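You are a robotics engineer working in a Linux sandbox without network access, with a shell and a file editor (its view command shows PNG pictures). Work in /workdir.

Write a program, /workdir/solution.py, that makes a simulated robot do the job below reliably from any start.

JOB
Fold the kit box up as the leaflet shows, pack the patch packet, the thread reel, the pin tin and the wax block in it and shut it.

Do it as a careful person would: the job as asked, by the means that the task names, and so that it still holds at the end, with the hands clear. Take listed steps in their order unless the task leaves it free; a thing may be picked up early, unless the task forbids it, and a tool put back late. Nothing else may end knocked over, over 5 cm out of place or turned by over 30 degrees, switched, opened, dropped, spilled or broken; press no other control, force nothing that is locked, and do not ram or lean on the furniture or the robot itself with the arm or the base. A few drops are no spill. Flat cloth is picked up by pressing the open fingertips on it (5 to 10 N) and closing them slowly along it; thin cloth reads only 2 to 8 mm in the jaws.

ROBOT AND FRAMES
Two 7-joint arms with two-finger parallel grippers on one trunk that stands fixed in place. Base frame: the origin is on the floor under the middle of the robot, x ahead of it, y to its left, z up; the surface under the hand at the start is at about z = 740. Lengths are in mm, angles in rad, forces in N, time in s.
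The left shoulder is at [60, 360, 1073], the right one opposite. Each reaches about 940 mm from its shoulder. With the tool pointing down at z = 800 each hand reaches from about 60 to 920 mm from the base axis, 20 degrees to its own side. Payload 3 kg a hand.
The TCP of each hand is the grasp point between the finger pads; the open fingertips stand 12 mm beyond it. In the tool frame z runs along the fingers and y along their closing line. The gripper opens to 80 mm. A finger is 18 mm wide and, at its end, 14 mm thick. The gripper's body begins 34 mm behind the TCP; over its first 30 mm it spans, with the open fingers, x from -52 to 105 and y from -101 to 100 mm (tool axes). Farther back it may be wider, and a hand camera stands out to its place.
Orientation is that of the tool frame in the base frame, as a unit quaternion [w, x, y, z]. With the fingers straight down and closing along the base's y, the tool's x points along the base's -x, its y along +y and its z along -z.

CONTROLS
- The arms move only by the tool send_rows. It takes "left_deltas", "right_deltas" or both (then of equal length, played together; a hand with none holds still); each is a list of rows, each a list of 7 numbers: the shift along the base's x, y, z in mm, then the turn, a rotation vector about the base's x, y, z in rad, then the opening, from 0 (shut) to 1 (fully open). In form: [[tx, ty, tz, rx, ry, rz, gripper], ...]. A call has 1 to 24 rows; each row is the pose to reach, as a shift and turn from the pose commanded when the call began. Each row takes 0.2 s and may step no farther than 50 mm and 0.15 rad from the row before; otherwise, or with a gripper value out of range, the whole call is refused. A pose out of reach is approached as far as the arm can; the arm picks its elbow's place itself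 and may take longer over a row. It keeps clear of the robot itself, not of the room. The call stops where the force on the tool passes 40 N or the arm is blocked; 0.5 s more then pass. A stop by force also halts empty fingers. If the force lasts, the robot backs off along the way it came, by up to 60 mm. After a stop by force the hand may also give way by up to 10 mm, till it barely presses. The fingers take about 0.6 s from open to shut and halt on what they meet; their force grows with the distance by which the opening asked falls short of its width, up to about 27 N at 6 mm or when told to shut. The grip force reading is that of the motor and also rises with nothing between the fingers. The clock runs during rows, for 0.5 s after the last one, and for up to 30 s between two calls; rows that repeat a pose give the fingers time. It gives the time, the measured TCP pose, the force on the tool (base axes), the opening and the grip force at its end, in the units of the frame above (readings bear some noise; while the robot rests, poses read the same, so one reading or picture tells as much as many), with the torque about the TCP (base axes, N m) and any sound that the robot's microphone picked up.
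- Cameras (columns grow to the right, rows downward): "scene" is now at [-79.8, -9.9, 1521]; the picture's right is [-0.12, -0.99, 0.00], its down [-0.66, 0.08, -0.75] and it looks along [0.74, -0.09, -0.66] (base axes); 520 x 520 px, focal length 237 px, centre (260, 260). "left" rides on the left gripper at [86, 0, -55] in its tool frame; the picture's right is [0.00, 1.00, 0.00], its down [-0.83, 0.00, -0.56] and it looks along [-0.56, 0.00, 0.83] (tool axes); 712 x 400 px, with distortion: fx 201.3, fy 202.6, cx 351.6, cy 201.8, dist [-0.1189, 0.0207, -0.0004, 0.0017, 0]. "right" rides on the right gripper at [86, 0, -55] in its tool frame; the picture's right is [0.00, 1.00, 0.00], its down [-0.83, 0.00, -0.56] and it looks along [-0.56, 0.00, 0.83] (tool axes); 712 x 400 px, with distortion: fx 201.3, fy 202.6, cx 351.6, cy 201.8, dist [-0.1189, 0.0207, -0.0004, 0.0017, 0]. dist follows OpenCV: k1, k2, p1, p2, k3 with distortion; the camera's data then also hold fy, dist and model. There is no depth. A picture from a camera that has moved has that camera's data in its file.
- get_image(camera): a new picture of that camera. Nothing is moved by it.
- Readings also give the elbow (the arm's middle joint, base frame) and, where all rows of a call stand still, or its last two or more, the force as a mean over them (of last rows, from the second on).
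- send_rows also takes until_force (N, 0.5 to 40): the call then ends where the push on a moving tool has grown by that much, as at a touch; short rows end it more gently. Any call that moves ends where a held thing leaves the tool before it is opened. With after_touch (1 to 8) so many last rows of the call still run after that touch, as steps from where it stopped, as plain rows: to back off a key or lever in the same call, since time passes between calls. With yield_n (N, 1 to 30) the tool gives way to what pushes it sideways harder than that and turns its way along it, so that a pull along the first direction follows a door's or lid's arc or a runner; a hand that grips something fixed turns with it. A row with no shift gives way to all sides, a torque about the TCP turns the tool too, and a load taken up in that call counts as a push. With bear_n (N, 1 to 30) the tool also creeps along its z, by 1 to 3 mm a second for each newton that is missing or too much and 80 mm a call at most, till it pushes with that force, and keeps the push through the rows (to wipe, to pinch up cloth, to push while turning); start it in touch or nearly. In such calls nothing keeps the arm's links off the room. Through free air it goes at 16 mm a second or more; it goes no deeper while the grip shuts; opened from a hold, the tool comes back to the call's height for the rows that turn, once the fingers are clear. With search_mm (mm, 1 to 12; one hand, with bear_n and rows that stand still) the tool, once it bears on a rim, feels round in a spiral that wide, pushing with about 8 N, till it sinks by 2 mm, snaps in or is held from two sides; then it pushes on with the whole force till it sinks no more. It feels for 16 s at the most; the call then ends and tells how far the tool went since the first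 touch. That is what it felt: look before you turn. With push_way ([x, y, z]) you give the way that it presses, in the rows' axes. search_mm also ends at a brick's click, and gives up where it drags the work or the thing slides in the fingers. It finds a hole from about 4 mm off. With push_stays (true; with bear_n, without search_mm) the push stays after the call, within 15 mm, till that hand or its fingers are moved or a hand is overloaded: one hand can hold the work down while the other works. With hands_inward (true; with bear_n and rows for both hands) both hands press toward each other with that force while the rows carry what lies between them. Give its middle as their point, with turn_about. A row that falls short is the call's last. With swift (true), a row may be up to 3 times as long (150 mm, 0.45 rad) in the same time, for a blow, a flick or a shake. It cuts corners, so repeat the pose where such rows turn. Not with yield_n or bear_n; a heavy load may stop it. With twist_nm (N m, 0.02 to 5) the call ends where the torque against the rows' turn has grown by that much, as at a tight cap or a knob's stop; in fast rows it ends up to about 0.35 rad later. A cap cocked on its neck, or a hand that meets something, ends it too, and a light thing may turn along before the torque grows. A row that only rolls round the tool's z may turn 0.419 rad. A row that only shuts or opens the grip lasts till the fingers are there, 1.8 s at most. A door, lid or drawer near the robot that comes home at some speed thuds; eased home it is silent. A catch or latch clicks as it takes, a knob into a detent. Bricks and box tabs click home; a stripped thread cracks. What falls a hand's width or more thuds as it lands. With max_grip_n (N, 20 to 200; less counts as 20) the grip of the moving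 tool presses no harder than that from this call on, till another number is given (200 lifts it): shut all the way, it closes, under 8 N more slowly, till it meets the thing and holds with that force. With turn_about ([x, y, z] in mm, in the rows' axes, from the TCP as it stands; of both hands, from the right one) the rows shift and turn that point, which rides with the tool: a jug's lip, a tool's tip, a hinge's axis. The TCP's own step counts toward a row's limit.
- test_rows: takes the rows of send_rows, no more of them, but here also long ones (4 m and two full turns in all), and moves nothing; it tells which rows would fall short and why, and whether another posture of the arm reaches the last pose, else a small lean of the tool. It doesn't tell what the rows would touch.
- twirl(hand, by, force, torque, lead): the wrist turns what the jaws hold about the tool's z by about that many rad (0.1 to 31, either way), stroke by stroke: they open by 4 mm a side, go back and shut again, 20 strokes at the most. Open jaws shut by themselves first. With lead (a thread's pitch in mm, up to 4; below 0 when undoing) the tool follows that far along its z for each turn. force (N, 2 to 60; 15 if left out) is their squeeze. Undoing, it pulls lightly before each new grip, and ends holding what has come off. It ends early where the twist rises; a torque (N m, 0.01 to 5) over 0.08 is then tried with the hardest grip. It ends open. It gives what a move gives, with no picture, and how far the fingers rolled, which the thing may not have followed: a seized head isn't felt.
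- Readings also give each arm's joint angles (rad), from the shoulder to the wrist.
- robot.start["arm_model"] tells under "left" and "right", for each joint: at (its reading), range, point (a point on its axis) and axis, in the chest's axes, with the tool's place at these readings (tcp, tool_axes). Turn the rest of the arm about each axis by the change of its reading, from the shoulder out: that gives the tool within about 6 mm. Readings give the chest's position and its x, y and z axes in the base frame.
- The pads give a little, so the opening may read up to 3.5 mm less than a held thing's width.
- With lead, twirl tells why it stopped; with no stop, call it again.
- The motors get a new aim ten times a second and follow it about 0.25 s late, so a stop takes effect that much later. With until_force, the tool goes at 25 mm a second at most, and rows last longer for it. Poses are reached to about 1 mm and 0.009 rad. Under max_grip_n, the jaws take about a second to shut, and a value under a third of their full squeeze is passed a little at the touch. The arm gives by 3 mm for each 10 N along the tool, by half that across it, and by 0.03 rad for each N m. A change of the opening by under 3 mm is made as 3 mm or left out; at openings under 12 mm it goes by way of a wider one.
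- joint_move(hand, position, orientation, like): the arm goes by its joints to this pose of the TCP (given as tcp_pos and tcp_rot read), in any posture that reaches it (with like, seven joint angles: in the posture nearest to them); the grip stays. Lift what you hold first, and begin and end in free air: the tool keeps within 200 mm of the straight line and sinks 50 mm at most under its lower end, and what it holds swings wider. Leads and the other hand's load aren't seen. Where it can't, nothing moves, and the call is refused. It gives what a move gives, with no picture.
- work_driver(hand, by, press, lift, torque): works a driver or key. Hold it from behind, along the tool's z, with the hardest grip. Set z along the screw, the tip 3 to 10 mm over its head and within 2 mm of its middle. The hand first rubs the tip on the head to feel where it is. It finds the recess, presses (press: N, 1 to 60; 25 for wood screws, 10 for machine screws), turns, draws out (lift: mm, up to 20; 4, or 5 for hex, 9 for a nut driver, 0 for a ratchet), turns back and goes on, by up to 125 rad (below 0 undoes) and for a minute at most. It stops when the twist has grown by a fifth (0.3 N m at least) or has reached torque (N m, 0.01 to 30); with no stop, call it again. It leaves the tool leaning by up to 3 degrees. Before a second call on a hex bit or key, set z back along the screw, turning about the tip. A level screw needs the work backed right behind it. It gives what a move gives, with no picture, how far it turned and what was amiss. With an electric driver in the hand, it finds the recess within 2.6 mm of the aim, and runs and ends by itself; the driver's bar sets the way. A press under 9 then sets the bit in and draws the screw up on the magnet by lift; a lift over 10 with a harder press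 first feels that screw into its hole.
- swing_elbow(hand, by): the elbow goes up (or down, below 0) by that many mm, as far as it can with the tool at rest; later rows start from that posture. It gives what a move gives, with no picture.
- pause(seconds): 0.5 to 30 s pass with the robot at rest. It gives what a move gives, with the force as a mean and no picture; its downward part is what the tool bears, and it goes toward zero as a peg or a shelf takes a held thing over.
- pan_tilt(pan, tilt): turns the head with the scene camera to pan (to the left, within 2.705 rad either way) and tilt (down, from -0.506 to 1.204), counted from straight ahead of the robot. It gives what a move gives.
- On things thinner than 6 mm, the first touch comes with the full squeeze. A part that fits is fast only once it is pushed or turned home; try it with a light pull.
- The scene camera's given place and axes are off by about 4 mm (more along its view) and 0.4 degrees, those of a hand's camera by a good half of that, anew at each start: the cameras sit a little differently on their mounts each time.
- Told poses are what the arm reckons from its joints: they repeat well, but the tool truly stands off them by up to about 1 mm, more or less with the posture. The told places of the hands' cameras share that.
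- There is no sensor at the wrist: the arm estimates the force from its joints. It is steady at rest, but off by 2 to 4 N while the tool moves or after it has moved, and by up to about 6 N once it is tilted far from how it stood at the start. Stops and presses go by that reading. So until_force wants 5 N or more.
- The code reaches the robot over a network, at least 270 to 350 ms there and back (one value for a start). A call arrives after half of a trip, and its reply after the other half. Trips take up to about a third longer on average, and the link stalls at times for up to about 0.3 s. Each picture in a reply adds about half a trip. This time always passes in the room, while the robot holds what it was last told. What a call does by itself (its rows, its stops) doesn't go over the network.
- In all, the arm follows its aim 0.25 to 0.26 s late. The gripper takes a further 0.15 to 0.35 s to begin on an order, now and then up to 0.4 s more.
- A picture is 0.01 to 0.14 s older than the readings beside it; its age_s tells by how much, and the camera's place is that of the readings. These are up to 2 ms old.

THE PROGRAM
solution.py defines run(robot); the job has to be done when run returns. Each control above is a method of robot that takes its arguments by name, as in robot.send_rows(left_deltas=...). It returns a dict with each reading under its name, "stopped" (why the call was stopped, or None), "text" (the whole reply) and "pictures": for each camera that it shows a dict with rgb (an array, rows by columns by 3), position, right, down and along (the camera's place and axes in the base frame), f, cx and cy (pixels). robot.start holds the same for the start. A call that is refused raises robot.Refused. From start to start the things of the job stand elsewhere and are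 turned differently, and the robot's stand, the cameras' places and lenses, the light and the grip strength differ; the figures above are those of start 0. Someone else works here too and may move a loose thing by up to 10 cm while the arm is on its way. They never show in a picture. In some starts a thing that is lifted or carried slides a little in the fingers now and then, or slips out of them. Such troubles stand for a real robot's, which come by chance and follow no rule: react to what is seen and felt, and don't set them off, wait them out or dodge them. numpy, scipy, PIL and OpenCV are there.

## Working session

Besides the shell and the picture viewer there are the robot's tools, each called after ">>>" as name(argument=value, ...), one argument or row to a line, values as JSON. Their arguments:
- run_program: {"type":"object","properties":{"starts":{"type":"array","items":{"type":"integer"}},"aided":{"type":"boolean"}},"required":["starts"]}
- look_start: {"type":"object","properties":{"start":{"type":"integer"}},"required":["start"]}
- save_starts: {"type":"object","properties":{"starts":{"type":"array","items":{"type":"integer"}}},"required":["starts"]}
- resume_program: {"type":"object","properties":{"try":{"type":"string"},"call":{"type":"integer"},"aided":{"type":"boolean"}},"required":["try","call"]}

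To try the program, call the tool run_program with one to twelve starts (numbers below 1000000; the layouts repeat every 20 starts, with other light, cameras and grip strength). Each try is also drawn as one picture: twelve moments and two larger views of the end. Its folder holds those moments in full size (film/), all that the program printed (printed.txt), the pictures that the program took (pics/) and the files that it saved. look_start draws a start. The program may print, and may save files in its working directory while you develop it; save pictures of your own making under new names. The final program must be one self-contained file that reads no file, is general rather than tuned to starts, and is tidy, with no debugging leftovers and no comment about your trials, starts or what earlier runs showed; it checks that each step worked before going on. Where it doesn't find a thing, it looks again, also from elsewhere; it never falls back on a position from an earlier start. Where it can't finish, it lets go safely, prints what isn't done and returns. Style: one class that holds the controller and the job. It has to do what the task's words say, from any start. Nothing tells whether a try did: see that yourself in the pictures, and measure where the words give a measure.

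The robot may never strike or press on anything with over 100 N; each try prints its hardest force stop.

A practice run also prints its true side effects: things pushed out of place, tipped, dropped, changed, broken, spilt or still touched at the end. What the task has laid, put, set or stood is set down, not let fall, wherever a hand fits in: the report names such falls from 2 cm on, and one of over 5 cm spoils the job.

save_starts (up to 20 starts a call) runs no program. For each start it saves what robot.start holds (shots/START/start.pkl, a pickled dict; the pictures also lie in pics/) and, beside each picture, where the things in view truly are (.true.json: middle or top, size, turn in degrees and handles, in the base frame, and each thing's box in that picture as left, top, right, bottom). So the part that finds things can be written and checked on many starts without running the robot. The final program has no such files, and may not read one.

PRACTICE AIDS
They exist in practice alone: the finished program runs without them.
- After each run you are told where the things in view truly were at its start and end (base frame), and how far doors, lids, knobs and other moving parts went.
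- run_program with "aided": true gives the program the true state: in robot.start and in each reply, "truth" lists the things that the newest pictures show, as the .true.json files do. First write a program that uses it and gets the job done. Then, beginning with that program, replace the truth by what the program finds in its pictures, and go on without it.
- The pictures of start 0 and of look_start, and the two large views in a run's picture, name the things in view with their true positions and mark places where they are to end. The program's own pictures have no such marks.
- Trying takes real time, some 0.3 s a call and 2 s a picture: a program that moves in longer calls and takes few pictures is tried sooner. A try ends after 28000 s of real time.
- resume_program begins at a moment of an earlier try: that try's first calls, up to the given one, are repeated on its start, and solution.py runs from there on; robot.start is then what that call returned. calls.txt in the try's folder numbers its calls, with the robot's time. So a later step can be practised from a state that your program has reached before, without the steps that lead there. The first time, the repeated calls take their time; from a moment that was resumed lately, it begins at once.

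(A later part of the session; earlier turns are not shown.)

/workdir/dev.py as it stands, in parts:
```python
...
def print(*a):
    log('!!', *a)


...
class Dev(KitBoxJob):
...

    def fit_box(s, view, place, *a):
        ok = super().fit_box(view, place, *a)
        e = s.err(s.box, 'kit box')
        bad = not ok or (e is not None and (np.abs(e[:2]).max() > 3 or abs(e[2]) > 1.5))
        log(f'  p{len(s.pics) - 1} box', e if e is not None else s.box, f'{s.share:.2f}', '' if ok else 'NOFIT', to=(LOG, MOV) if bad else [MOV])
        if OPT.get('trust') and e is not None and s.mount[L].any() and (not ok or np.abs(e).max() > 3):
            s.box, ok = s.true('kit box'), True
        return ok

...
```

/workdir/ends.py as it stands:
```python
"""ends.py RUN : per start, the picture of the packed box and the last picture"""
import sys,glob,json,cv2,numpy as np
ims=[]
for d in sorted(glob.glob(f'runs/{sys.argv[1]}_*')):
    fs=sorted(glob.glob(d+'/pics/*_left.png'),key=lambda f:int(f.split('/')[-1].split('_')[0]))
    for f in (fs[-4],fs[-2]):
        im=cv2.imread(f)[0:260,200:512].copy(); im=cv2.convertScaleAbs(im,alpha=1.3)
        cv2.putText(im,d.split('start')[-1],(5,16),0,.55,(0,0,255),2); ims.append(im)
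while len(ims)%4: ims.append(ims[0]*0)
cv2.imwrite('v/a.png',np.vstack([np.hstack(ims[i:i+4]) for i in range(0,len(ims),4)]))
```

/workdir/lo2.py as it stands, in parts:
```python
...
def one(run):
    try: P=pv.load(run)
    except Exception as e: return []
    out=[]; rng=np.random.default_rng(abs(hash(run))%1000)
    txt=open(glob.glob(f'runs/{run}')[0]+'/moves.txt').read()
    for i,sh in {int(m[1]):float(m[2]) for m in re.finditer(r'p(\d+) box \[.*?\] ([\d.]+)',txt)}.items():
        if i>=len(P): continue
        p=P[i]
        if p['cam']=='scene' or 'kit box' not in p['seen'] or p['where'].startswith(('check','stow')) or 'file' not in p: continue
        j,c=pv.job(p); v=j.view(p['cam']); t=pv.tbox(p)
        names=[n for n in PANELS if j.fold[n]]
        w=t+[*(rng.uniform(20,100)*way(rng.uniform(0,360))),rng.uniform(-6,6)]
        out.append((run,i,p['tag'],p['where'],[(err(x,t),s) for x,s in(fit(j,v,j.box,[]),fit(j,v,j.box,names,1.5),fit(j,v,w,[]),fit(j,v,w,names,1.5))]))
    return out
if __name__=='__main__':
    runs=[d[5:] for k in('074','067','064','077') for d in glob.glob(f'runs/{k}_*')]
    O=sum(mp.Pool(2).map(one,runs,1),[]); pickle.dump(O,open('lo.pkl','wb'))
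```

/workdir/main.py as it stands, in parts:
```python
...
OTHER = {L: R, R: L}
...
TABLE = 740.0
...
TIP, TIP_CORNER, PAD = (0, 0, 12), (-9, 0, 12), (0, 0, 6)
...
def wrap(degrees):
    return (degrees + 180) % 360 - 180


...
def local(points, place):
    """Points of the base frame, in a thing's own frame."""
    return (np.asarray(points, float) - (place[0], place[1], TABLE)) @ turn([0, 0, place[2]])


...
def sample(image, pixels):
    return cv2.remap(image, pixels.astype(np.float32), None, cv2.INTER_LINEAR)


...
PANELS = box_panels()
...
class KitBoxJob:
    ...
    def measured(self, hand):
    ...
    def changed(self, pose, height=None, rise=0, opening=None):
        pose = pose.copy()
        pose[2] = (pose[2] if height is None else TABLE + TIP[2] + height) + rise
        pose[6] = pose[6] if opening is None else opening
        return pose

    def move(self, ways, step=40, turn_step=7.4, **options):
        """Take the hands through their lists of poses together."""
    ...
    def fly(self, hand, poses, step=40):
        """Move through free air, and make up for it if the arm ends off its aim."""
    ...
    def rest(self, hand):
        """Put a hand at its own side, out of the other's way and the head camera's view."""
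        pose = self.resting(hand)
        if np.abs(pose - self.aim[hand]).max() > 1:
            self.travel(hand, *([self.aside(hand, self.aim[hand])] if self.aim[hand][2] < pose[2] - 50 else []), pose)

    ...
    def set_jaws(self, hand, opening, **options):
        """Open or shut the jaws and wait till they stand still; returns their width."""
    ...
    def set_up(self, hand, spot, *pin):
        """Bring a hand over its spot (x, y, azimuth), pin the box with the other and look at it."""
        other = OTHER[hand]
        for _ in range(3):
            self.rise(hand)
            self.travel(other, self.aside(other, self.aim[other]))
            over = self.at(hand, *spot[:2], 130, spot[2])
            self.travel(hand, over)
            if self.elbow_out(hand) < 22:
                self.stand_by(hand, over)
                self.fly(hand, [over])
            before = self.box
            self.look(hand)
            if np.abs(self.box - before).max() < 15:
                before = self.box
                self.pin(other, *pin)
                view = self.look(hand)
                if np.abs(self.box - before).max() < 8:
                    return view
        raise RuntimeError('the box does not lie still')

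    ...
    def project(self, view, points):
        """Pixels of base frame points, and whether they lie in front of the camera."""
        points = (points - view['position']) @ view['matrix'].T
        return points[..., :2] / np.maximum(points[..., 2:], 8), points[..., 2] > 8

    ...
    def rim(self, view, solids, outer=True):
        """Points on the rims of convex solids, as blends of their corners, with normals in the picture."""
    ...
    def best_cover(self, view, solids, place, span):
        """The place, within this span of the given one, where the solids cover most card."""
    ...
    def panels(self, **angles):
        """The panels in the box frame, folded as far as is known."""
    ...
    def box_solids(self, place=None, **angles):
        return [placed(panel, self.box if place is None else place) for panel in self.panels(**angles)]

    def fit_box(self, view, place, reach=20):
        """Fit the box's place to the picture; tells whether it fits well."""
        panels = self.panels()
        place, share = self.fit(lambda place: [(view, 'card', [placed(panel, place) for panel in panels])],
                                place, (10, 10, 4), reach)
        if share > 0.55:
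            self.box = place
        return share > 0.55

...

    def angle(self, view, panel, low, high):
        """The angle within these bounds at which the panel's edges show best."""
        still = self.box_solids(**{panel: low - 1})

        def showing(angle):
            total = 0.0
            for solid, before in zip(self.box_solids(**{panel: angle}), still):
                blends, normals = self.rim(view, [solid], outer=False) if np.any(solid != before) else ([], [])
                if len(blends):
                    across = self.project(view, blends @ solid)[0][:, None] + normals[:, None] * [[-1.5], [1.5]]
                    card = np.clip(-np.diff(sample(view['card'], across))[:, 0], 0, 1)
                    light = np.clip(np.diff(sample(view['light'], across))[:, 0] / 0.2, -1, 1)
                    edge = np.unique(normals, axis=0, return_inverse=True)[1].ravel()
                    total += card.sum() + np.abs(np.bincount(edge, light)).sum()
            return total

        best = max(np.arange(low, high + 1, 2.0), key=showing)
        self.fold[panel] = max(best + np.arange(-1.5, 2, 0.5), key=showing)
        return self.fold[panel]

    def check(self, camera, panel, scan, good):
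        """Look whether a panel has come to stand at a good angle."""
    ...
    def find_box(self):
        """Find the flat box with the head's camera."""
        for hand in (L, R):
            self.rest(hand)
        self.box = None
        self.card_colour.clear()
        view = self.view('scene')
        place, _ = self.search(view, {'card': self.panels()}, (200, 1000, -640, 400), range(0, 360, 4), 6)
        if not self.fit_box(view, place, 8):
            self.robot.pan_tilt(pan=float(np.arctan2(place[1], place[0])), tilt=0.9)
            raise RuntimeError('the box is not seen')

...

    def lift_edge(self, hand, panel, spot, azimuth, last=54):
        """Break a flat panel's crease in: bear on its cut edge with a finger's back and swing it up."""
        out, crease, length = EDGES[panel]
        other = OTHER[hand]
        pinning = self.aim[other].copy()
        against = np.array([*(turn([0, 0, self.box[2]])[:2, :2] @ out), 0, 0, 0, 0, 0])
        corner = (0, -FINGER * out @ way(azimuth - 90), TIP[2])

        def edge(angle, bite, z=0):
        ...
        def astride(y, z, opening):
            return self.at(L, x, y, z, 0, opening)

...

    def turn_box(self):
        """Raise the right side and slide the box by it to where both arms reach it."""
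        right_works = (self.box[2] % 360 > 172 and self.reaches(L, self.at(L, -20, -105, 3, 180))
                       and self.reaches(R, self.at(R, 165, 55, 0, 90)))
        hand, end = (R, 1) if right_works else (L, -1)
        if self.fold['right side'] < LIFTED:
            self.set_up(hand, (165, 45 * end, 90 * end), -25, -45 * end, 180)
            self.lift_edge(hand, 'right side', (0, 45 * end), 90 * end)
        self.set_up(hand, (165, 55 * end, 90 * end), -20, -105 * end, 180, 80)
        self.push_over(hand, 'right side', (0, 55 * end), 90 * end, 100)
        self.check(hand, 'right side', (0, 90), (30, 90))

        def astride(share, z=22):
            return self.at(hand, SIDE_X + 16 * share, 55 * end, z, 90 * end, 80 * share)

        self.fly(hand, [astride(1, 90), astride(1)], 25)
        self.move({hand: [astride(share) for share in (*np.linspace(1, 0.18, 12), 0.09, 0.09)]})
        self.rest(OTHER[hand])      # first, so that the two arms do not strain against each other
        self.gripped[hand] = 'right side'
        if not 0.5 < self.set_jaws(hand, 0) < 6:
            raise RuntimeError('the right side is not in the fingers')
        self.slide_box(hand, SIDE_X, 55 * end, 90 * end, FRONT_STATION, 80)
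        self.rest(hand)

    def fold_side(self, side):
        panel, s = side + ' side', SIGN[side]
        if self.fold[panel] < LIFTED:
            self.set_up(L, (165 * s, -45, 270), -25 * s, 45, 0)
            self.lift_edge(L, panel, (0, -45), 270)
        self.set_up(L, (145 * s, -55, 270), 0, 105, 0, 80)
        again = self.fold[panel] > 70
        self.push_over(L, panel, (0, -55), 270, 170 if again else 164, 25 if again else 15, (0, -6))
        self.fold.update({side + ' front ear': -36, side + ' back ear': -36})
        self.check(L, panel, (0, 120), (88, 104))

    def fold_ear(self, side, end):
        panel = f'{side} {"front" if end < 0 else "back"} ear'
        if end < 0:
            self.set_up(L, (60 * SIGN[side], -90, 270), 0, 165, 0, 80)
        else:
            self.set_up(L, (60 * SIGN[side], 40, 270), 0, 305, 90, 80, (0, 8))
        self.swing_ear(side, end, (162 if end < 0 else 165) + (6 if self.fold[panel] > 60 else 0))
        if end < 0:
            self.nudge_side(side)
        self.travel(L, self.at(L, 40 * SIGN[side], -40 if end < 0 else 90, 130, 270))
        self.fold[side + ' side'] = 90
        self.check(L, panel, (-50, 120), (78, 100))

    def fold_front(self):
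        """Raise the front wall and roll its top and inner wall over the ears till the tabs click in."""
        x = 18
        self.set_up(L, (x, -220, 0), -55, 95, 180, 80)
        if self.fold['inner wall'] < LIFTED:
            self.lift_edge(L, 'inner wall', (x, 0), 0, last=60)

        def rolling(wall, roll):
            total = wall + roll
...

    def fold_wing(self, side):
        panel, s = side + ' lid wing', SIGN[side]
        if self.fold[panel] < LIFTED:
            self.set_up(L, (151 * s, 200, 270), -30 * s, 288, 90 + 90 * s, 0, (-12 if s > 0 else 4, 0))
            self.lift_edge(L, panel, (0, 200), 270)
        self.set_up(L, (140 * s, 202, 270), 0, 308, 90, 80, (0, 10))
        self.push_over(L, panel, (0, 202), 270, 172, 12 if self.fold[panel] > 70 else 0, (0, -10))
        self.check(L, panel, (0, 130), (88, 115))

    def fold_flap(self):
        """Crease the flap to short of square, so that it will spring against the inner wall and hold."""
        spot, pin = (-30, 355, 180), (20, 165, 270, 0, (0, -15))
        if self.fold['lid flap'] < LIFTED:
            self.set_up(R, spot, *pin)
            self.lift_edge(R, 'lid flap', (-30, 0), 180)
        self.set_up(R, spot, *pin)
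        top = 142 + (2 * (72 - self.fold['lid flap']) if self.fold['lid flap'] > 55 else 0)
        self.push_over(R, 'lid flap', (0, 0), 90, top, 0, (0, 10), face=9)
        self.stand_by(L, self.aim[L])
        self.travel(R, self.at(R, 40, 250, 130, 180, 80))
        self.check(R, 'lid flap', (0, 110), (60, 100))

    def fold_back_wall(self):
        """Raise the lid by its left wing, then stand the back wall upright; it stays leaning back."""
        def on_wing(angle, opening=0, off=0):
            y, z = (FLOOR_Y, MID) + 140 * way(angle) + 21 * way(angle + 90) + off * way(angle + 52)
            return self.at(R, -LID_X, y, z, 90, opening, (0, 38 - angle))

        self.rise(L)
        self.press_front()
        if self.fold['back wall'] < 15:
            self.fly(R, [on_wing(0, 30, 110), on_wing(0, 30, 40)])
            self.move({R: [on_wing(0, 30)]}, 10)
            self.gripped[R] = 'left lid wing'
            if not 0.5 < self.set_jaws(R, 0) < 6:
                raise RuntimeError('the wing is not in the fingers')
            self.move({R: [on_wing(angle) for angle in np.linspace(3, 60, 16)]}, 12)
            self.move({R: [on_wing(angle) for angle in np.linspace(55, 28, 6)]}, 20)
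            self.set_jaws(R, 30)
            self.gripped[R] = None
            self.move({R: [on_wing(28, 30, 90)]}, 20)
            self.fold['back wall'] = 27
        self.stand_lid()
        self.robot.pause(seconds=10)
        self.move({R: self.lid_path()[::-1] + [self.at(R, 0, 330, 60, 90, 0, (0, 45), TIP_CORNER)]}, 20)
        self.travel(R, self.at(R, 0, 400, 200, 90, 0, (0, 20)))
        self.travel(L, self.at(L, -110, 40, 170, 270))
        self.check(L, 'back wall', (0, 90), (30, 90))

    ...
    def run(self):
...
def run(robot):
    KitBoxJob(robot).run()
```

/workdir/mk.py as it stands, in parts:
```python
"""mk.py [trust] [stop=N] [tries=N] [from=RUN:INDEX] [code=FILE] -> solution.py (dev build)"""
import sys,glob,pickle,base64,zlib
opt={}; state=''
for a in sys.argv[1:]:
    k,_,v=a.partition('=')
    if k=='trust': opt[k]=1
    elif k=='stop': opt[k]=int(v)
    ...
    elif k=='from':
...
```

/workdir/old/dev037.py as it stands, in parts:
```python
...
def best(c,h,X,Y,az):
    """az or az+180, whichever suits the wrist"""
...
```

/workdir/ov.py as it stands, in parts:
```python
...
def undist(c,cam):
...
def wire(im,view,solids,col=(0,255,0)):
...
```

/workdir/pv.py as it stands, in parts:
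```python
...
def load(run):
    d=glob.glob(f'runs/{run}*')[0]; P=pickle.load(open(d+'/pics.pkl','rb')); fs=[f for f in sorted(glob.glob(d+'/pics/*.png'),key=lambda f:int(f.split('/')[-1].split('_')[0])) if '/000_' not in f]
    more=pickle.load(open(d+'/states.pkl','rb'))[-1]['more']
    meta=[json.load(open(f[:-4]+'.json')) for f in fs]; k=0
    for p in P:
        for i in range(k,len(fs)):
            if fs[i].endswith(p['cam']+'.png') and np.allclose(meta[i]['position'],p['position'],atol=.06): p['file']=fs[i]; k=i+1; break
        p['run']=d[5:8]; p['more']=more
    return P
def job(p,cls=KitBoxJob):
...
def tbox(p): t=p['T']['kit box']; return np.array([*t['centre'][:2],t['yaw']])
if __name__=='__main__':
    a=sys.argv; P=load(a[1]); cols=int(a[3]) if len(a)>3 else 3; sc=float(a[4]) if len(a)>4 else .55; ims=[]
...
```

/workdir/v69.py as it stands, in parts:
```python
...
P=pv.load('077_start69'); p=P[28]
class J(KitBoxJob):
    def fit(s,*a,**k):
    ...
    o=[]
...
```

```bash
cd /workdir && python3 - <<'E'
s=open('main.py').read()
def rep(old,new):
    global s
    assert s.count(old)==1,old
    s=s.replace(old,new)
a=s.index("    def fit_box(self"); b=s.index("    def angle(self")
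s=s[:a]+'''    def fit_box(self, view, place, least=0.58, reach=20):
        """Fit the box's place, with some play in its raised panels; tells whether that share of its rims fits."""
        raised = [name for name in PANELS if self.fold[name]]

        def model(values):
            return [(view, 'card', self.box_solids(values[:3], **dict(zip(raised, values[3:]))))]

        values, share = self.fit(model, [*place, *map(self.fold.get, raised)], [10, 10, 4] + [0.8] * len(raised), reach)
        if share > least:
            self.box = values[:3]
        return share > least

    def find_box_in(self, view):
        """Find the box anew; unless it is clearly where it was, search round about."""
        if not self.fit_box(view, self.box, 0.8):
            found = self.best_cover(view, self.panels(), self.box, (120, 120, 30))
            if not (self.fit_box(view, found, 0.8) or self.fit_box(view, self.box) or self.fit_box(view, found)):
                raise RuntimeError('the box is not seen clearly')
        return view

    def look(self, hand):
        """Find the box with a hand's camera, if need be from higher up."""
        view = self.view(hand)
        try:
            return self.find_box_in(view)
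        except RuntimeError:
            pose = self.aim[hand]
            self.move({hand: [self.changed(pose, rise=90)]})
            view = self.view(hand)
            self.fly(hand, [pose])
            return self.find_box_in(view)

'''+s[b:]
rep("if not self.fit_box(view, place, 8):","if not self.fit_box(view, place, reach=8):")
rep("""                view = self.look(hand)
                if np.abs(self.box - before).max() < 8:
                    return view
""","""                self.look(hand)
                if np.abs(self.box - before).max() < 8:
                    return
""")
rep("""        self.move({hand: [astride(share) for share in (*np.linspace(1, 0.18, 12), 0.09, 0.09)]})
        self.rest(OTHER[hand])      # first, so that the two arms do not strain against each other
        self.gripped[hand] = 'right side'
        if not 0.5 < self.set_jaws(hand, 0) < 6:
            raise RuntimeError('the right side is not in the fingers')
""","""        self.gripped[hand] = 'right side'
        # The pin eases before the jaws meet, so that the two arms do not strain against each other.
        other = OTHER[hand]
        eased = self.changed(self.aim[other], self.measured(other)[2] - TIP[2] - TABLE, rise=-2.5)
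        self.move({hand: [astride(share) for share in (*np.linspace(1, 0.18, 14), 0)],
                   other: [self.aim[other]] * 12 + list(np.linspace(self.aim[other], eased, 3))})
        if not 0.5 < self.set_jaws(hand, 0) < 6:
            raise RuntimeError('the right side is not in the fingers')
        self.rest(other)
""")
open('main.py','w').write(s)
d=open('dev.py').read()
d=d.replace("def fit_box(s, view, place, *a):\n        ok = super().fit_box(view, place, *a)","def fit_box(s, view, place, *a, **k):\n        ok = super().fit_box(view, place, *a, **k)")
open('dev.py','w').write(d)
E
awk 'length>120' main.py; grep -n "= self.set_up" main.py
cat > ck.py <<'E'
"""replay the checks and looks of logged runs with the old and the new code"""
import pv,sys,re,glob,time,pickle,numpy as np,multiprocessing as mp,importlib.util,main
from main import *
sp=importlib.util.spec_from_file_location('om','old/main_v13.py'); om=importlib.util.module_from_spec(sp); sp.loader.exec_module(om)
short=lambda n:''.join(w[0] for w in n.split()).upper(); NAME={short(n):n for n in PANELS}
SCAN={'lift_edge':(0,60),'turn_box':(0,90),'fold_side':(0,120),'fold_ear':(-50,120),'fold_front':(0,110),'fold_wing':(0,130),'fold_flap':(0,110),'fold_back_wall':(0,90),'shut':(0,96)}
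def one(run):
    try: P=pv.load(run)
    except Exception: return []
    out=[]; txt=open(glob.glob(f'runs/{run}')[0]+'/moves.txt').read()
    A={int(m[1]):(NAME[m[2]],float(m[3])) for m in re.finditer(r'p(\d+) ([A-Z]+) -?\d+/(-?[\d.]+)',txt)}
    for i in sorted({int(m[1]) for m in re.finditer(r'p(\d+) box \[',txt)}):
        if i>=len(P): continue
        p=P[i]
        if p['cam']=='scene' or 'file' not in p or p['where'].startswith('stow'): continue
        r=[]; t=pv.tbox(p)
        for cls in (om.KitBoxJob,KitBoxJob):
            j,c=pv.job(p,cls); v=j.view(p['cam']); a=0
            if i in A:
                f=p['where'].split('<')[1].split(':')[0]; j.check(p['cam'],A[i][0],SCAN[f],(-999,999)); a=j.fold[A[i][0]]-A[i][1]
            else:
                try: j.find_box_in(v)
                except RuntimeError: a=99
            r.append([*local((*j.box[:2],0),t)[:2],wrap(j.box[2]-t[2]),a])
        out.append((run,i,p['tag']+' '+re.sub(r':\d+','',p['where']).replace('<<module>',''),'kit box' in p['seen'],np.array(r)))
    return out
if __name__=='__main__':
    runs=[d[5:] for k in sys.argv[1:] for d in glob.glob(f'runs/{k}_*')]
    O=sum(mp.Pool(2).map(one,runs,1),[]); pickle.dump(O,open('ck.pkl','wb'))
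    np.set_printoptions(precision=1,suppress=True,linewidth=200)
    for k in dict.fromkeys(o[2] for o in O):
        X=np.abs([o[4] for o in O if o[2]==k]); print(f'{k[:44]:44}',len(X),'rms',*np.sqrt((X**2).mean(0)),'max',*X.max(0))
E
time timeout 570 python3 ck.py 074 077; python3 v69.py | tail -5
```

```text
turn_box  set_up<turn_box                    56 rms [1.  0.9 0.4 0. ] [0.9 0.9 0.4 0. ] max [2.7 1.9 0.8 0. ] [2.  1.9 0.7 0. ]
turn_box  check<lift_edge                    13 rms [1.8 1.1 0.4 3.3] [1.1 1.1 0.3 2.3] max [3.4 2.  0.8 5.3] [2.6 1.8 0.6 3.2]
turn_box  check<turn_box                     15 rms [1.2 1.  0.4 2.5] [1.1 0.9 0.3 2.4] max [3.2 1.7 0.7 5.6] [2.6 1.7 0.6 5.1]
turn_box  slide_box<turn_box                 11 rms [1.2 0.9 0.2 0. ] [1.1 0.8 0.3 0. ] max [2.3 1.8 0.6 0. ] [2.2 1.7 0.6 0. ]
fold_side left set_up<fold_side              45 rms [1.5 0.9 0.4 0. ] [1.5 0.9 0.4 0. ] max [3.1 1.7 0.9 0. ] [2.8 1.7 0.9 0. ]
fold_side left check<lift_edge               11 rms [1.5 0.7 0.3 3.1] [1.4 0.7 0.3 3.1] max [2.5 1.3 0.5 3.9] [2.4 1.3 0.5 3.8]
fold_side left check<fold_side               11 rms [1.  1.  0.3 0.4] [1.  0.8 0.3 0.5] max [1.9 2.3 0.6 0.8] [1.9 1.7 0.7 0.8]
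fold_side right set_up<fold_side             22 rms [1.1 0.8 0.3 0. ] [1.  0.7 0.3 0. ] max [2.7 1.5 0.6 0. ] [1.9 1.5 0.6 0. ]
fold_side right check<fold_side              11 rms [1.6 2.2 0.3 1.6] [1.5 1.4 0.3 1.9] max [3.4 3.7 0.6 3.2] [3.3 2.6 0.7 3.2]
fold_ear left -1 set_up<fold_ear             20 rms [1.  0.7 0.3 0. ] [0.9 0.7 0.2 0. ] max [2.1 1.3 0.7 0. ] [1.9 1.3 0.5 0. ]
fold_ear left -1 check<fold_ear              10 rms [0.7 1.5 0.2 2.7] [0.7 0.6 0.2 3. ] max [1.5 2.4 0.4 4.8] [1.5 1.2 0.4 6.8]
fold_ear right -1 set_up<fold_ear            20 rms [0.9 0.6 0.2 0. ] [0.7 0.6 0.2 0. ] max [2.1 1.2 0.3 0. ] [1.7 1.2 0.4 0. ]
fold_ear right -1 check<fold_ear             10 rms [0.8 0.7 0.3 1.7] [0.8 0.8 0.2 2.4] max [1.2 1.3 0.4 4.1] [1.4 1.3 0.4 3.2]
fold_front  set_up<fold_front                20 rms [1.1 0.7 0.3 0. ] [1.1 0.8 0.2 0. ] max [2.6 1.8 0.6 0. ] [2.5 2.6 0.5 0. ]
fold_front  check<lift_edge                  10 rms [1.2 0.8 0.3 1.8] [1.2 0.8 0.3 1.6] max [3.2 2.3 0.8 3.8] [2.9 2.1 0.8 3.3]
fold_front  check<fold_front                 10 rms [1.1 0.8 0.3 1.6] [1.1 1.  0.3 1.2] max [2.7 1.3 0.7 2.1] [2.6 2.4 0.6 2.6]
draw_box_on  draw_box_on                     10 rms [0.8 1.8 0.3 0. ] [0.7 1.2 0.2 0. ] max [1.8 2.8 0.4 0. ] [1.8 2.8 0.5 0. ]
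draw_box_on  slide_box<draw_box_on           10 rms [0.6 1.8 0.3 0. ] [0.7 1.6 0.3 0. ] max [1.5 3.4 0.5 0. ] [1.4 4.7 0.7 0. ]
fold_ear right 1 set_up<fold_ear             20 rms [0.5 1.2 0.3 0. ] [0.5 1.2 0.3 0. ] max [1.1 2.  0.7 0. ] [0.9 2.4 0.5 0. ]
fold_ear right 1 check<fold_ear              10 rms [0.9 0.8 0.4 0.7] [0.7 0.8 0.4 0.4] max [1.4 1.6 0.6 1.4] [1.4 1.9 0.5 0.9]
fold_ear left 1 set_up<fold_ear              20 rms [0.8 0.6 0.4 0. ] [0.7 0.7 0.4 0. ] max [1.3 1.1 0.5 0. ] [1.2 1.6 0.5 0. ]
fold_ear left 1 check<fold_ear               10 rms [0.8 0.7 0.4 0.5] [0.8 0.7 0.4 0.7] max [1.3 1.4 0.7 0.8] [1.5 1.4 0.7 1.6]
fold_wing left set_up<fold_wing              40 rms [1.1 0.8 0.4 0. ] [1.1 0.8 0.4 0. ] max [3.  1.8 0.9 0. ] [3.  1.7 0.9 0. ]
fold_wing left check<lift_edge               10 rms [0.8 0.9 0.5 5.7] [0.9 0.8 0.5 5.3] max [1.5 1.8 0.9 8.3] [1.7 1.6 0.8 7.8]
fold_wing left check<fold_wing               10 rms [1.3 0.6 0.3 0.4] [1.3 0.6 0.3 0.4] max [2.6 1.  0.5 0.7] [2.6 1.  0.5 0.7]
fold_wing right set_up<fold_wing             40 rms [0.9 0.7 0.4 0. ] [0.9 0.7 0.4 0. ] max [2.2 1.8 0.6 0. ] [2.1 1.8 0.7 0. ]
fold_wing right check<lift_edge              10 rms [0.8 1.  0.4 0.9] [0.8 0.9 0.3 0.8] max [1.5 1.9 0.8 1.7] [1.3 1.8 0.7 1.4]
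fold_wing right check<fold_wing              10 rms [0.8 1.  0.3 0.4] [0.8 0.9 0.3 0.4] max [1.6 2.1 0.7 0.7] [1.6 1.8 0.7 0.7]
fold_flap  set_up<fold_flap                  40 rms [1.3 0.7 0.3 0. ] [1.2 0.7 0.3 0. ] max [3.1 1.8 0.8 0. ] [3.1 1.9 0.8 0. ]
fold_flap  check<lift_edge                   10 rms [1.1 0.9 0.4 3.4] [1.1 0.8 0.4 3.5] max [2.8 1.8 0.8 8. ] [2.8 1.5 0.8 7.5]
fold_flap  check<fold_flap                   10 rms [1.4 0.6 0.4 1.1] [1.3 0.7 0.4 0.8] max [3.1 1.1 0.9 2.2] [2.6 1.6 0.8 1.7]
fold_back_wall  press_front<fold_back_wall   10 rms [0.6 1.  0.3 0. ] [0.6 0.9 0.3 0. ] max [1.7 2.  0.6 0. ] [1.6 1.9 0.6 0. ]
fold_back_wall  check<fold_back_wall         10 rms [0.8 1.1 0.4 1. ] [0.6 1.  0.4 0.8] max [1.4 2.2 0.7 1.8] [1.2 2.1 0.7 1.4]
pack patch packet pack                       20 rms [1.1 1.  0.5 0. ] [1.  0.9 0.4 0. ] max [3.2 2.7 0.9 0. ] [3.  2.8 0.8 0. ]
pack thread reel pack                        20 rms [1.  1.  0.5 0. ] [0.9 1.  0.4 0. ] max [2.9 3.  0.8 0. ] [2.7 3.1 0.8 0. ]
pack pin tin pack                            21 rms [1.1 1.  0.5 0. ] [1.  1.  0.4 0. ] max [3.3 3.  0.9 0. ] [3.1 3.1 0.9 0. ]
pack wax block pack                          21 rms [1.1 1.  0.5 0. ] [1.  1.  0.5 0. ] max [3.2 3.  0.9 0. ] [2.7 3.1 0.9 0. ]
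shut  press_front<shut                       10 rms [0.7 1.1 0.4 0. ] [0.7 1.  0.4 0. ] max [2.  2.5 0.6 0. ] [1.9 2.4 0.7 0. ]
shut  check<shut                             10 rms [0.5 1.1 0.6 2.6] [0.5 1.  0.5 5.3] max [1.1 1.8 1.  3.1] [ 0.9  1.6  0.7 14.9]
90 [0.86 0.98 0.98 0.99 0.98 0.95]
92 [0.85 0.98 0.99 0.99 0.98 0.96]
94 [0.81 0.97 0.98 0.98 0.98 0.97]
96 [0.79 0.96 0.98 0.98 0.99 0.98]
98 [0.79 0.93 0.97 0.98 0.98 0.98]
real	2m2.966s
user	3m53.568s
sys	0m5.429s
```

```bash
cd /workdir && cat > ld.py <<'E'
import pv,ov,glob,cv2,numpy as np
from main import *
np.set_printoptions(precision=0,suppress=True,linewidth=220)
def showing(self,view,panel,low,angle):
    still = self.box_solids(**{panel: low - 1}); out=[]
    for solid, before in zip(self.box_solids(**{panel: angle}), still):
        blends, normals = self.rim(view, [solid], outer=False) if np.any(solid != before) else ([], [])
        if len(blends):
            across = self.project(view, blends @ solid)[0][:, None] + normals[:, None] * [[-1.5], [1.5]]
            card = np.clip(-np.diff(sample(view['card'], across))[:, 0], 0, 1)
            light = np.clip(np.diff(sample(view['light'], across))[:, 0] / 0.2, -1, 1)
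            edge = np.unique(normals, axis=0, return_inverse=True)[1].ravel()
            out.append(card.sum() + np.abs(np.bincount(edge, light)).sum())
    return sum(out)
A=np.arange(70,97.5,1); print('     ',A)
for s in range(50,60):
    p=pv.load(f'074_start{s}')[-1]; j,c=pv.job(p); v=j.view(L); print(s,np.array([showing(j,v,'lid',0,a) for a in A]),(j.box-pv.tbox(p))[:2])
    if s==57:
        ims=[]
        for a in (None,78,93):
            im=cv2.convertScaleAbs(ov.undist(c,L),alpha=1.25)
            if a: ov.wire(im,v,j.box_solids(lid=a))
            ims.append(im[0:500,280:850])
        cv2.imwrite('v/a.png',np.hstack(ims))
E
python3 ld.py | sed 's/\. / /g'
```

```text
      [70 71 72 73 74 75 76 77 78 79 80 81 82 83 84 85 86 87 88 89 90 91 92 93 94 95 96 97.]
50 [122 119 127 113 121 149 170 221 246 227 197 165 149 150 148 155 188 219 231 262 306 302 262 269 230 174 157 144.] [-0 -0.]
51 [163 139 138 134 164 210 250 262 234 173 161 168 179 168 186 211 215 227 207 230 324 278 288 253 190 182 155 149.] [-1 -3.]
52 [116 109  93  94  99 127 176 221 234 200 147 134 138 142 129 153 182 200 224 209 261 293 227 245 223 181 162 150.] [-0 -1.]
53 [ 89  60  67  73 100 158 189 208 145 132  98 104 106 124 156 169 167 152 159 214 291 309 204 193 160 145 116 100.] [-0 -3.]
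54 [139 160 157 138 136 138 160 201 264 296 272 212 192 189 178 162 167 220 257 297 354 338 266 307 286 235 160 140.] [1 2.]
55 [113 111  87  85  98 117 167 200 230 176 163 127 131 118 140 172 183 200 202 221 306 321 247 229 174 168 155 133.] [-1 -3.]
56 [126 120 107 109 135 169 217 250 226 162 154 150 159 153 174 202 234 255 258 295 343 274 310 232 147 144 146 120.] [ 0 -2.]
57 [132 118 109 107 104 123 178 217 260 203 183 157 163 141 157 230 260 266 244 204 217 266 219 261 234 192 170 161.] [-1 -2.]
58 [124 114 114 101  98 107 136 187 217 217 184 165 151 162 149 152 171 201 229 261 290 226 213 201 169 123 119 130.] [-0  0.]
59 [141 143 153 167 182 223 232 210 186 134 134 136 150 156 178 199 199 219 231 271 316 239 252 189 160 158 151 129.] [-1 -0.]
```

View /workdir/v/a.png

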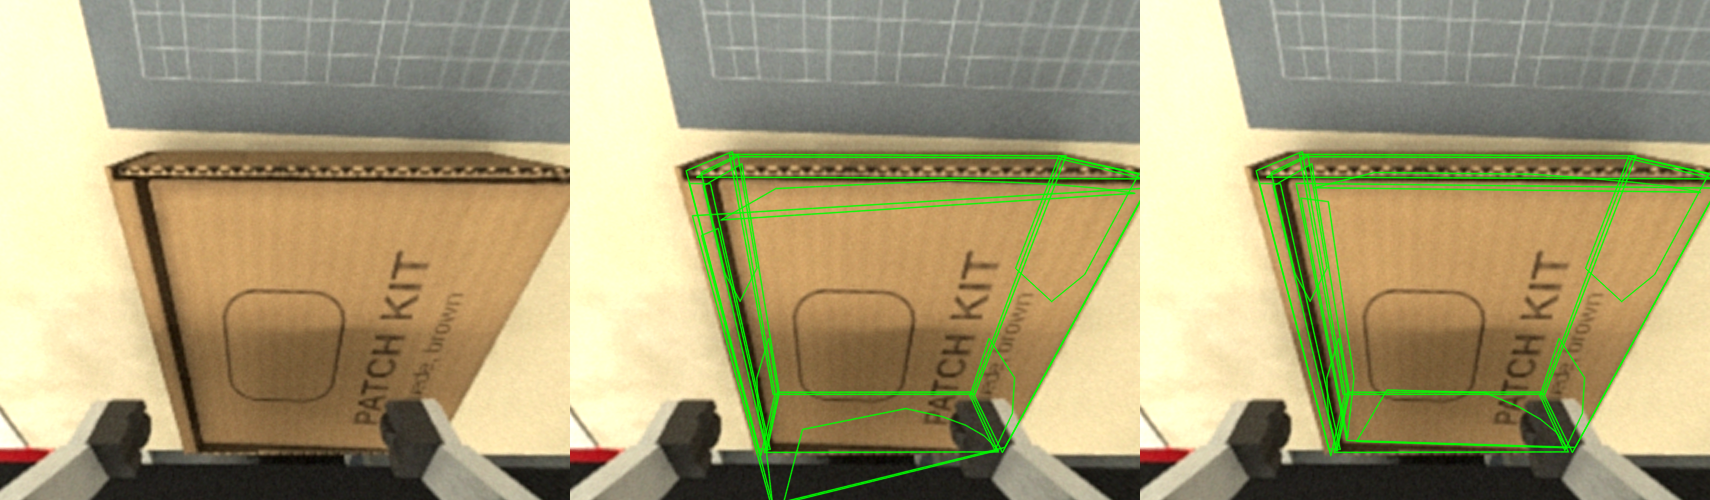

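```bash
cd /workdir && cp main.py old/main_v14a.py && python3 - <<'E'
s=open('main.py').read()
def rep(old,new):
    global s
    assert s.count(old)==1,old
    s=s.replace(old,new)
rep("""                    across = self.project(view, blends @ solid)[0][:, None] + normals[:, None] * [[-1.5], [1.5]]
                    card = np.clip(-np.diff(sample(view['card'], across))[:, 0], 0, 1)
                    light = np.clip(np.diff(sample(view['light'], across))[:, 0] / 0.2, -1, 1)
                    edge = np.unique(normals, axis=0, return_inverse=True)[1].ravel()
                    total += card.sum() + np.abs(np.bincount(edge, light)).sum()
""","""                    across = self.project(view, blends @ solid)[0][:, None] + normals[:, None] * [[-4], [-1.5], [1.5]]
                    face, inner, outer = sample(view['card'], across).T
                    light = np.clip(np.diff(sample(view['light'], across))[:, 1] / 0.2, -1, 1)
                    edge = np.unique(normals, axis=0, return_inverse=True)[1].ravel()
                    total += np.sum(np.clip(inner - outer, 0, 1) - (face < 0)) + np.abs(np.bincount(edge, light)).sum()
""")
rep('''"""The angle within these bounds at which the panel's edges show best."""''','''"""The angle within these bounds at which the panel's edges show best and have card inside them."""''')
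rep("""        best = max(np.arange(low, high + 1, 2.0), key=showing)
        self.fold[panel] = max(best + np.arange(-1.5, 2, 0.5), key=showing)
""","""        best = max(np.arange(low, high + 1.0), key=showing)
        self.fold[panel] = max((best - 0.5, best, best + 0.5), key=showing)
""")
open('main.py','w').write(s)
E
awk 'length>120' main.py; sed -i "s/or p\['where'\].startswith('stow'): continue/or p['where'].startswith('stow') or i not in A: continue/" ck.py; time timeout 570 python3 ck.py 074 077; ls runs/067_start10
```

```text
turn_box  check<lift_edge                    13 rms [1.8 1.1 0.4 3.3] [1.2 1.1 0.4 2.8] max [3.4 2.  0.8 5.3] [2.6 1.8 0.6 6.2]
turn_box  check<turn_box                     15 rms [1.2 1.  0.4 2.5] [1.1 0.9 0.3 2.2] max [3.2 1.7 0.7 5.6] [2.6 1.7 0.6 5.1]
fold_side left check<lift_edge               11 rms [1.5 0.7 0.3 3.1] [1.5 0.7 0.3 3.1] max [2.5 1.3 0.5 3.9] [2.6 1.3 0.5 3.8]
fold_side left check<fold_side               11 rms [1.  1.  0.3 0.4] [1.  0.8 0.3 0.6] max [1.9 2.3 0.6 0.8] [1.9 1.7 0.7 1.2]
fold_side right check<fold_side              11 rms [1.6 2.2 0.3 1.6] [1.5 1.4 0.3 2.2] max [3.4 3.7 0.6 3.2] [3.3 2.5 0.7 3.2]
fold_ear left -1 check<fold_ear              10 rms [0.7 1.5 0.2 2.7] [0.7 0.6 0.2 3.3] max [1.5 2.4 0.4 4.8] [1.5 1.2 0.4 6.8]
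fold_ear right -1 check<fold_ear             10 rms [0.8 0.7 0.3 1.7] [0.8 0.8 0.2 2. ] max [1.2 1.3 0.4 4.1] [1.4 1.3 0.4 2.7]
fold_front  check<lift_edge                  10 rms [1.2 0.8 0.3 1.8] [1.2 0.8 0.3 1.4] max [3.2 2.3 0.8 3.8] [2.9 2.1 0.8 2.7]
fold_front  check<fold_front                 10 rms [1.1 0.8 0.3 1.6] [1.1 1.  0.3 1.3] max [2.7 1.3 0.7 2.1] [2.5 2.5 0.6 2.6]
fold_ear right 1 check<fold_ear              10 rms [0.9 0.8 0.4 0.7] [0.7 0.8 0.4 0.4] max [1.4 1.6 0.6 1.4] [1.4 1.9 0.5 0.9]
fold_ear left 1 check<fold_ear               10 rms [0.8 0.7 0.4 0.5] [0.8 0.7 0.4 0.7] max [1.3 1.4 0.7 0.8] [1.5 1.4 0.7 1.6]
fold_wing left check<lift_edge               10 rms [0.8 0.9 0.5 5.7] [0.9 0.8 0.5 5.2] max [1.5 1.8 0.9 8.3] [1.7 1.6 0.8 7.8]
fold_wing left check<fold_wing               10 rms [1.3 0.6 0.3 0.4] [1.3 0.6 0.3 0.4] max [2.6 1.  0.5 0.7] [2.6 1.  0.5 0.7]
fold_wing right check<lift_edge              10 rms [0.8 1.  0.4 0.9] [0.8 0.9 0.3 0.8] max [1.5 1.9 0.8 1.7] [1.3 1.9 0.7 1.4]
fold_wing right check<fold_wing              10 rms [0.8 1.  0.3 0.4] [0.8 0.9 0.3 0.4] max [1.6 2.1 0.7 0.7] [1.6 1.8 0.7 0.7]
fold_flap  check<lift_edge                   10 rms [1.1 0.9 0.4 3.4] [1.1 0.6 0.4 3.4] max [2.8 1.8 0.8 8. ] [2.8 1.5 0.8 7.5]
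fold_flap  check<fold_flap                   10 rms [1.4 0.6 0.4 1.1] [1.3 0.7 0.4 0.8] max [3.1 1.1 0.9 2.2] [2.7 1.7 0.8 1.4]
fold_back_wall  check<fold_back_wall         10 rms [0.8 1.1 0.4 1. ] [0.6 1.  0.4 0.8] max [1.4 2.2 0.7 1.8] [1.2 2.1 0.7 1.4]
shut  check<shut                             10 rms [0.5 1.1 0.6 2.6] [0.5 0.9 0.5 2.5] max [1.1 1.8 1.  3.1] [0.9 1.6 0.7 3.2]
calls.txt
film
film.png
log.txt
moves.txt
pics.pkl
printed.txt
sends.pkl
solution.py
states.pkl
real	1m25.906s
user	2m44.880s
sys	0m1.098s
```

```bash
cd /workdir && sed -i "s/self.check(L, panel, (-50, 120), (78, 100))/self.check(L, panel, (-50, 120), (74, 100))/" main.py && python3 - <<'E'
s=open('ld.py').read()
s=s.replace("out.append(card.sum() +","out.append(card.sum() - (sample(view['card'], self.project(view, blends @ solid)[0][:, None] + normals[:, None] * [[-4]])<0).sum() +")
s=s.replace("print(s,np.array([showing(j,v,'lid',0,a) for a in A]),(j.box-pv.tbox(p))[:2])","y=np.array([showing(j,v,'lid',0,a) for a in A]); j.fold['lid']=A[y.argmax()]; j.fit_box(v,j.box); z=np.array([showing(j,v,'lid',0,a) for a in A]); print(s,np.array([y[A<85].max(),y[A>=85].max(),z[A<85].max(),z[A>=85].max()]))")
open('ld2.py','w').write(s)
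E
python3 ld2.py | tail -10; python3 ends.py 075
```

```text
50 [133. 305. 141. 308.]
51 [147. 324. 162. 288.]
52 [115. 287. 181. 346.]
53 [ 64. 292. 128. 289.]
54 [187. 352. 170. 332.]
55 [107. 321. 121. 294.]
56 [137. 343. 136. 319.]
57 [147. 266. 162. 307.]
58 [108. 290. 133. 296.]
59 [115. 316. 141. 318.]
```

View /workdir/v/a.png

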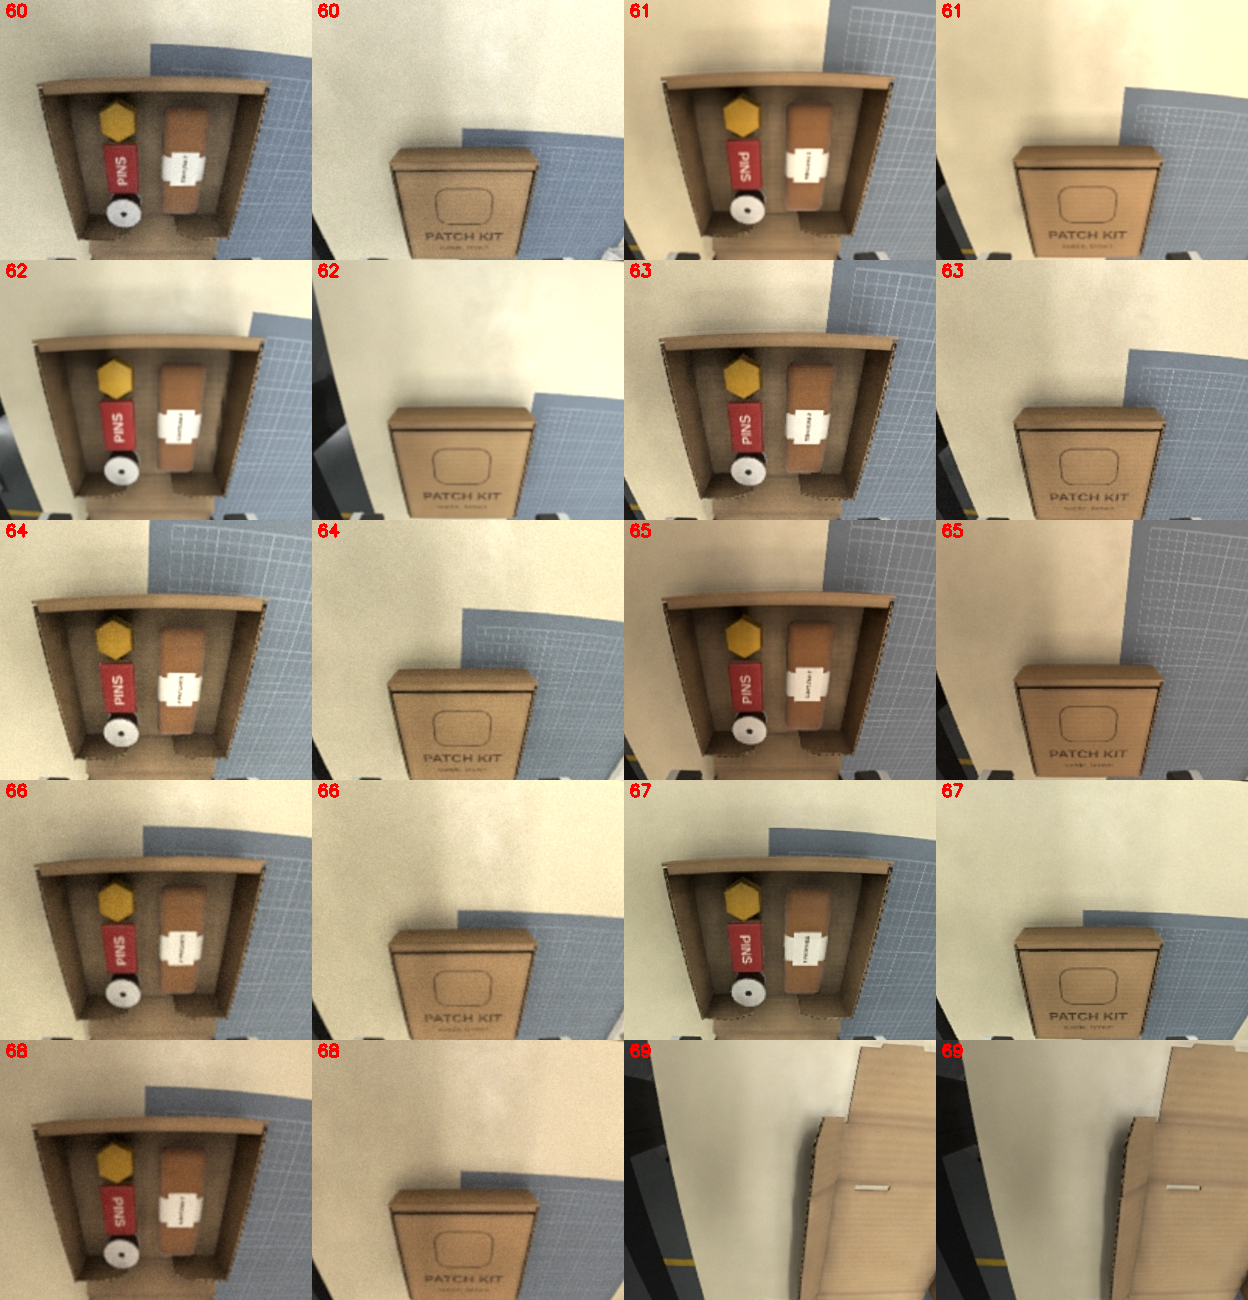

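```bash
cd /workdir && cat > t5.py <<'E'
import inspect
orig=job.find_box_in
flag=[0]
def failing(view):
    if inspect.stack(0)[1].function=='look':
        flag[0]+=1
        if flag[0]%2: raise RuntimeError('forced')
    return orig(view)
job.find_box_in=failing
job.run()
E
python3 mk.py code=t5.py; df -h . | tail -1
```

```text
/dev/vda        252G  3.2G   79G   4% /
```

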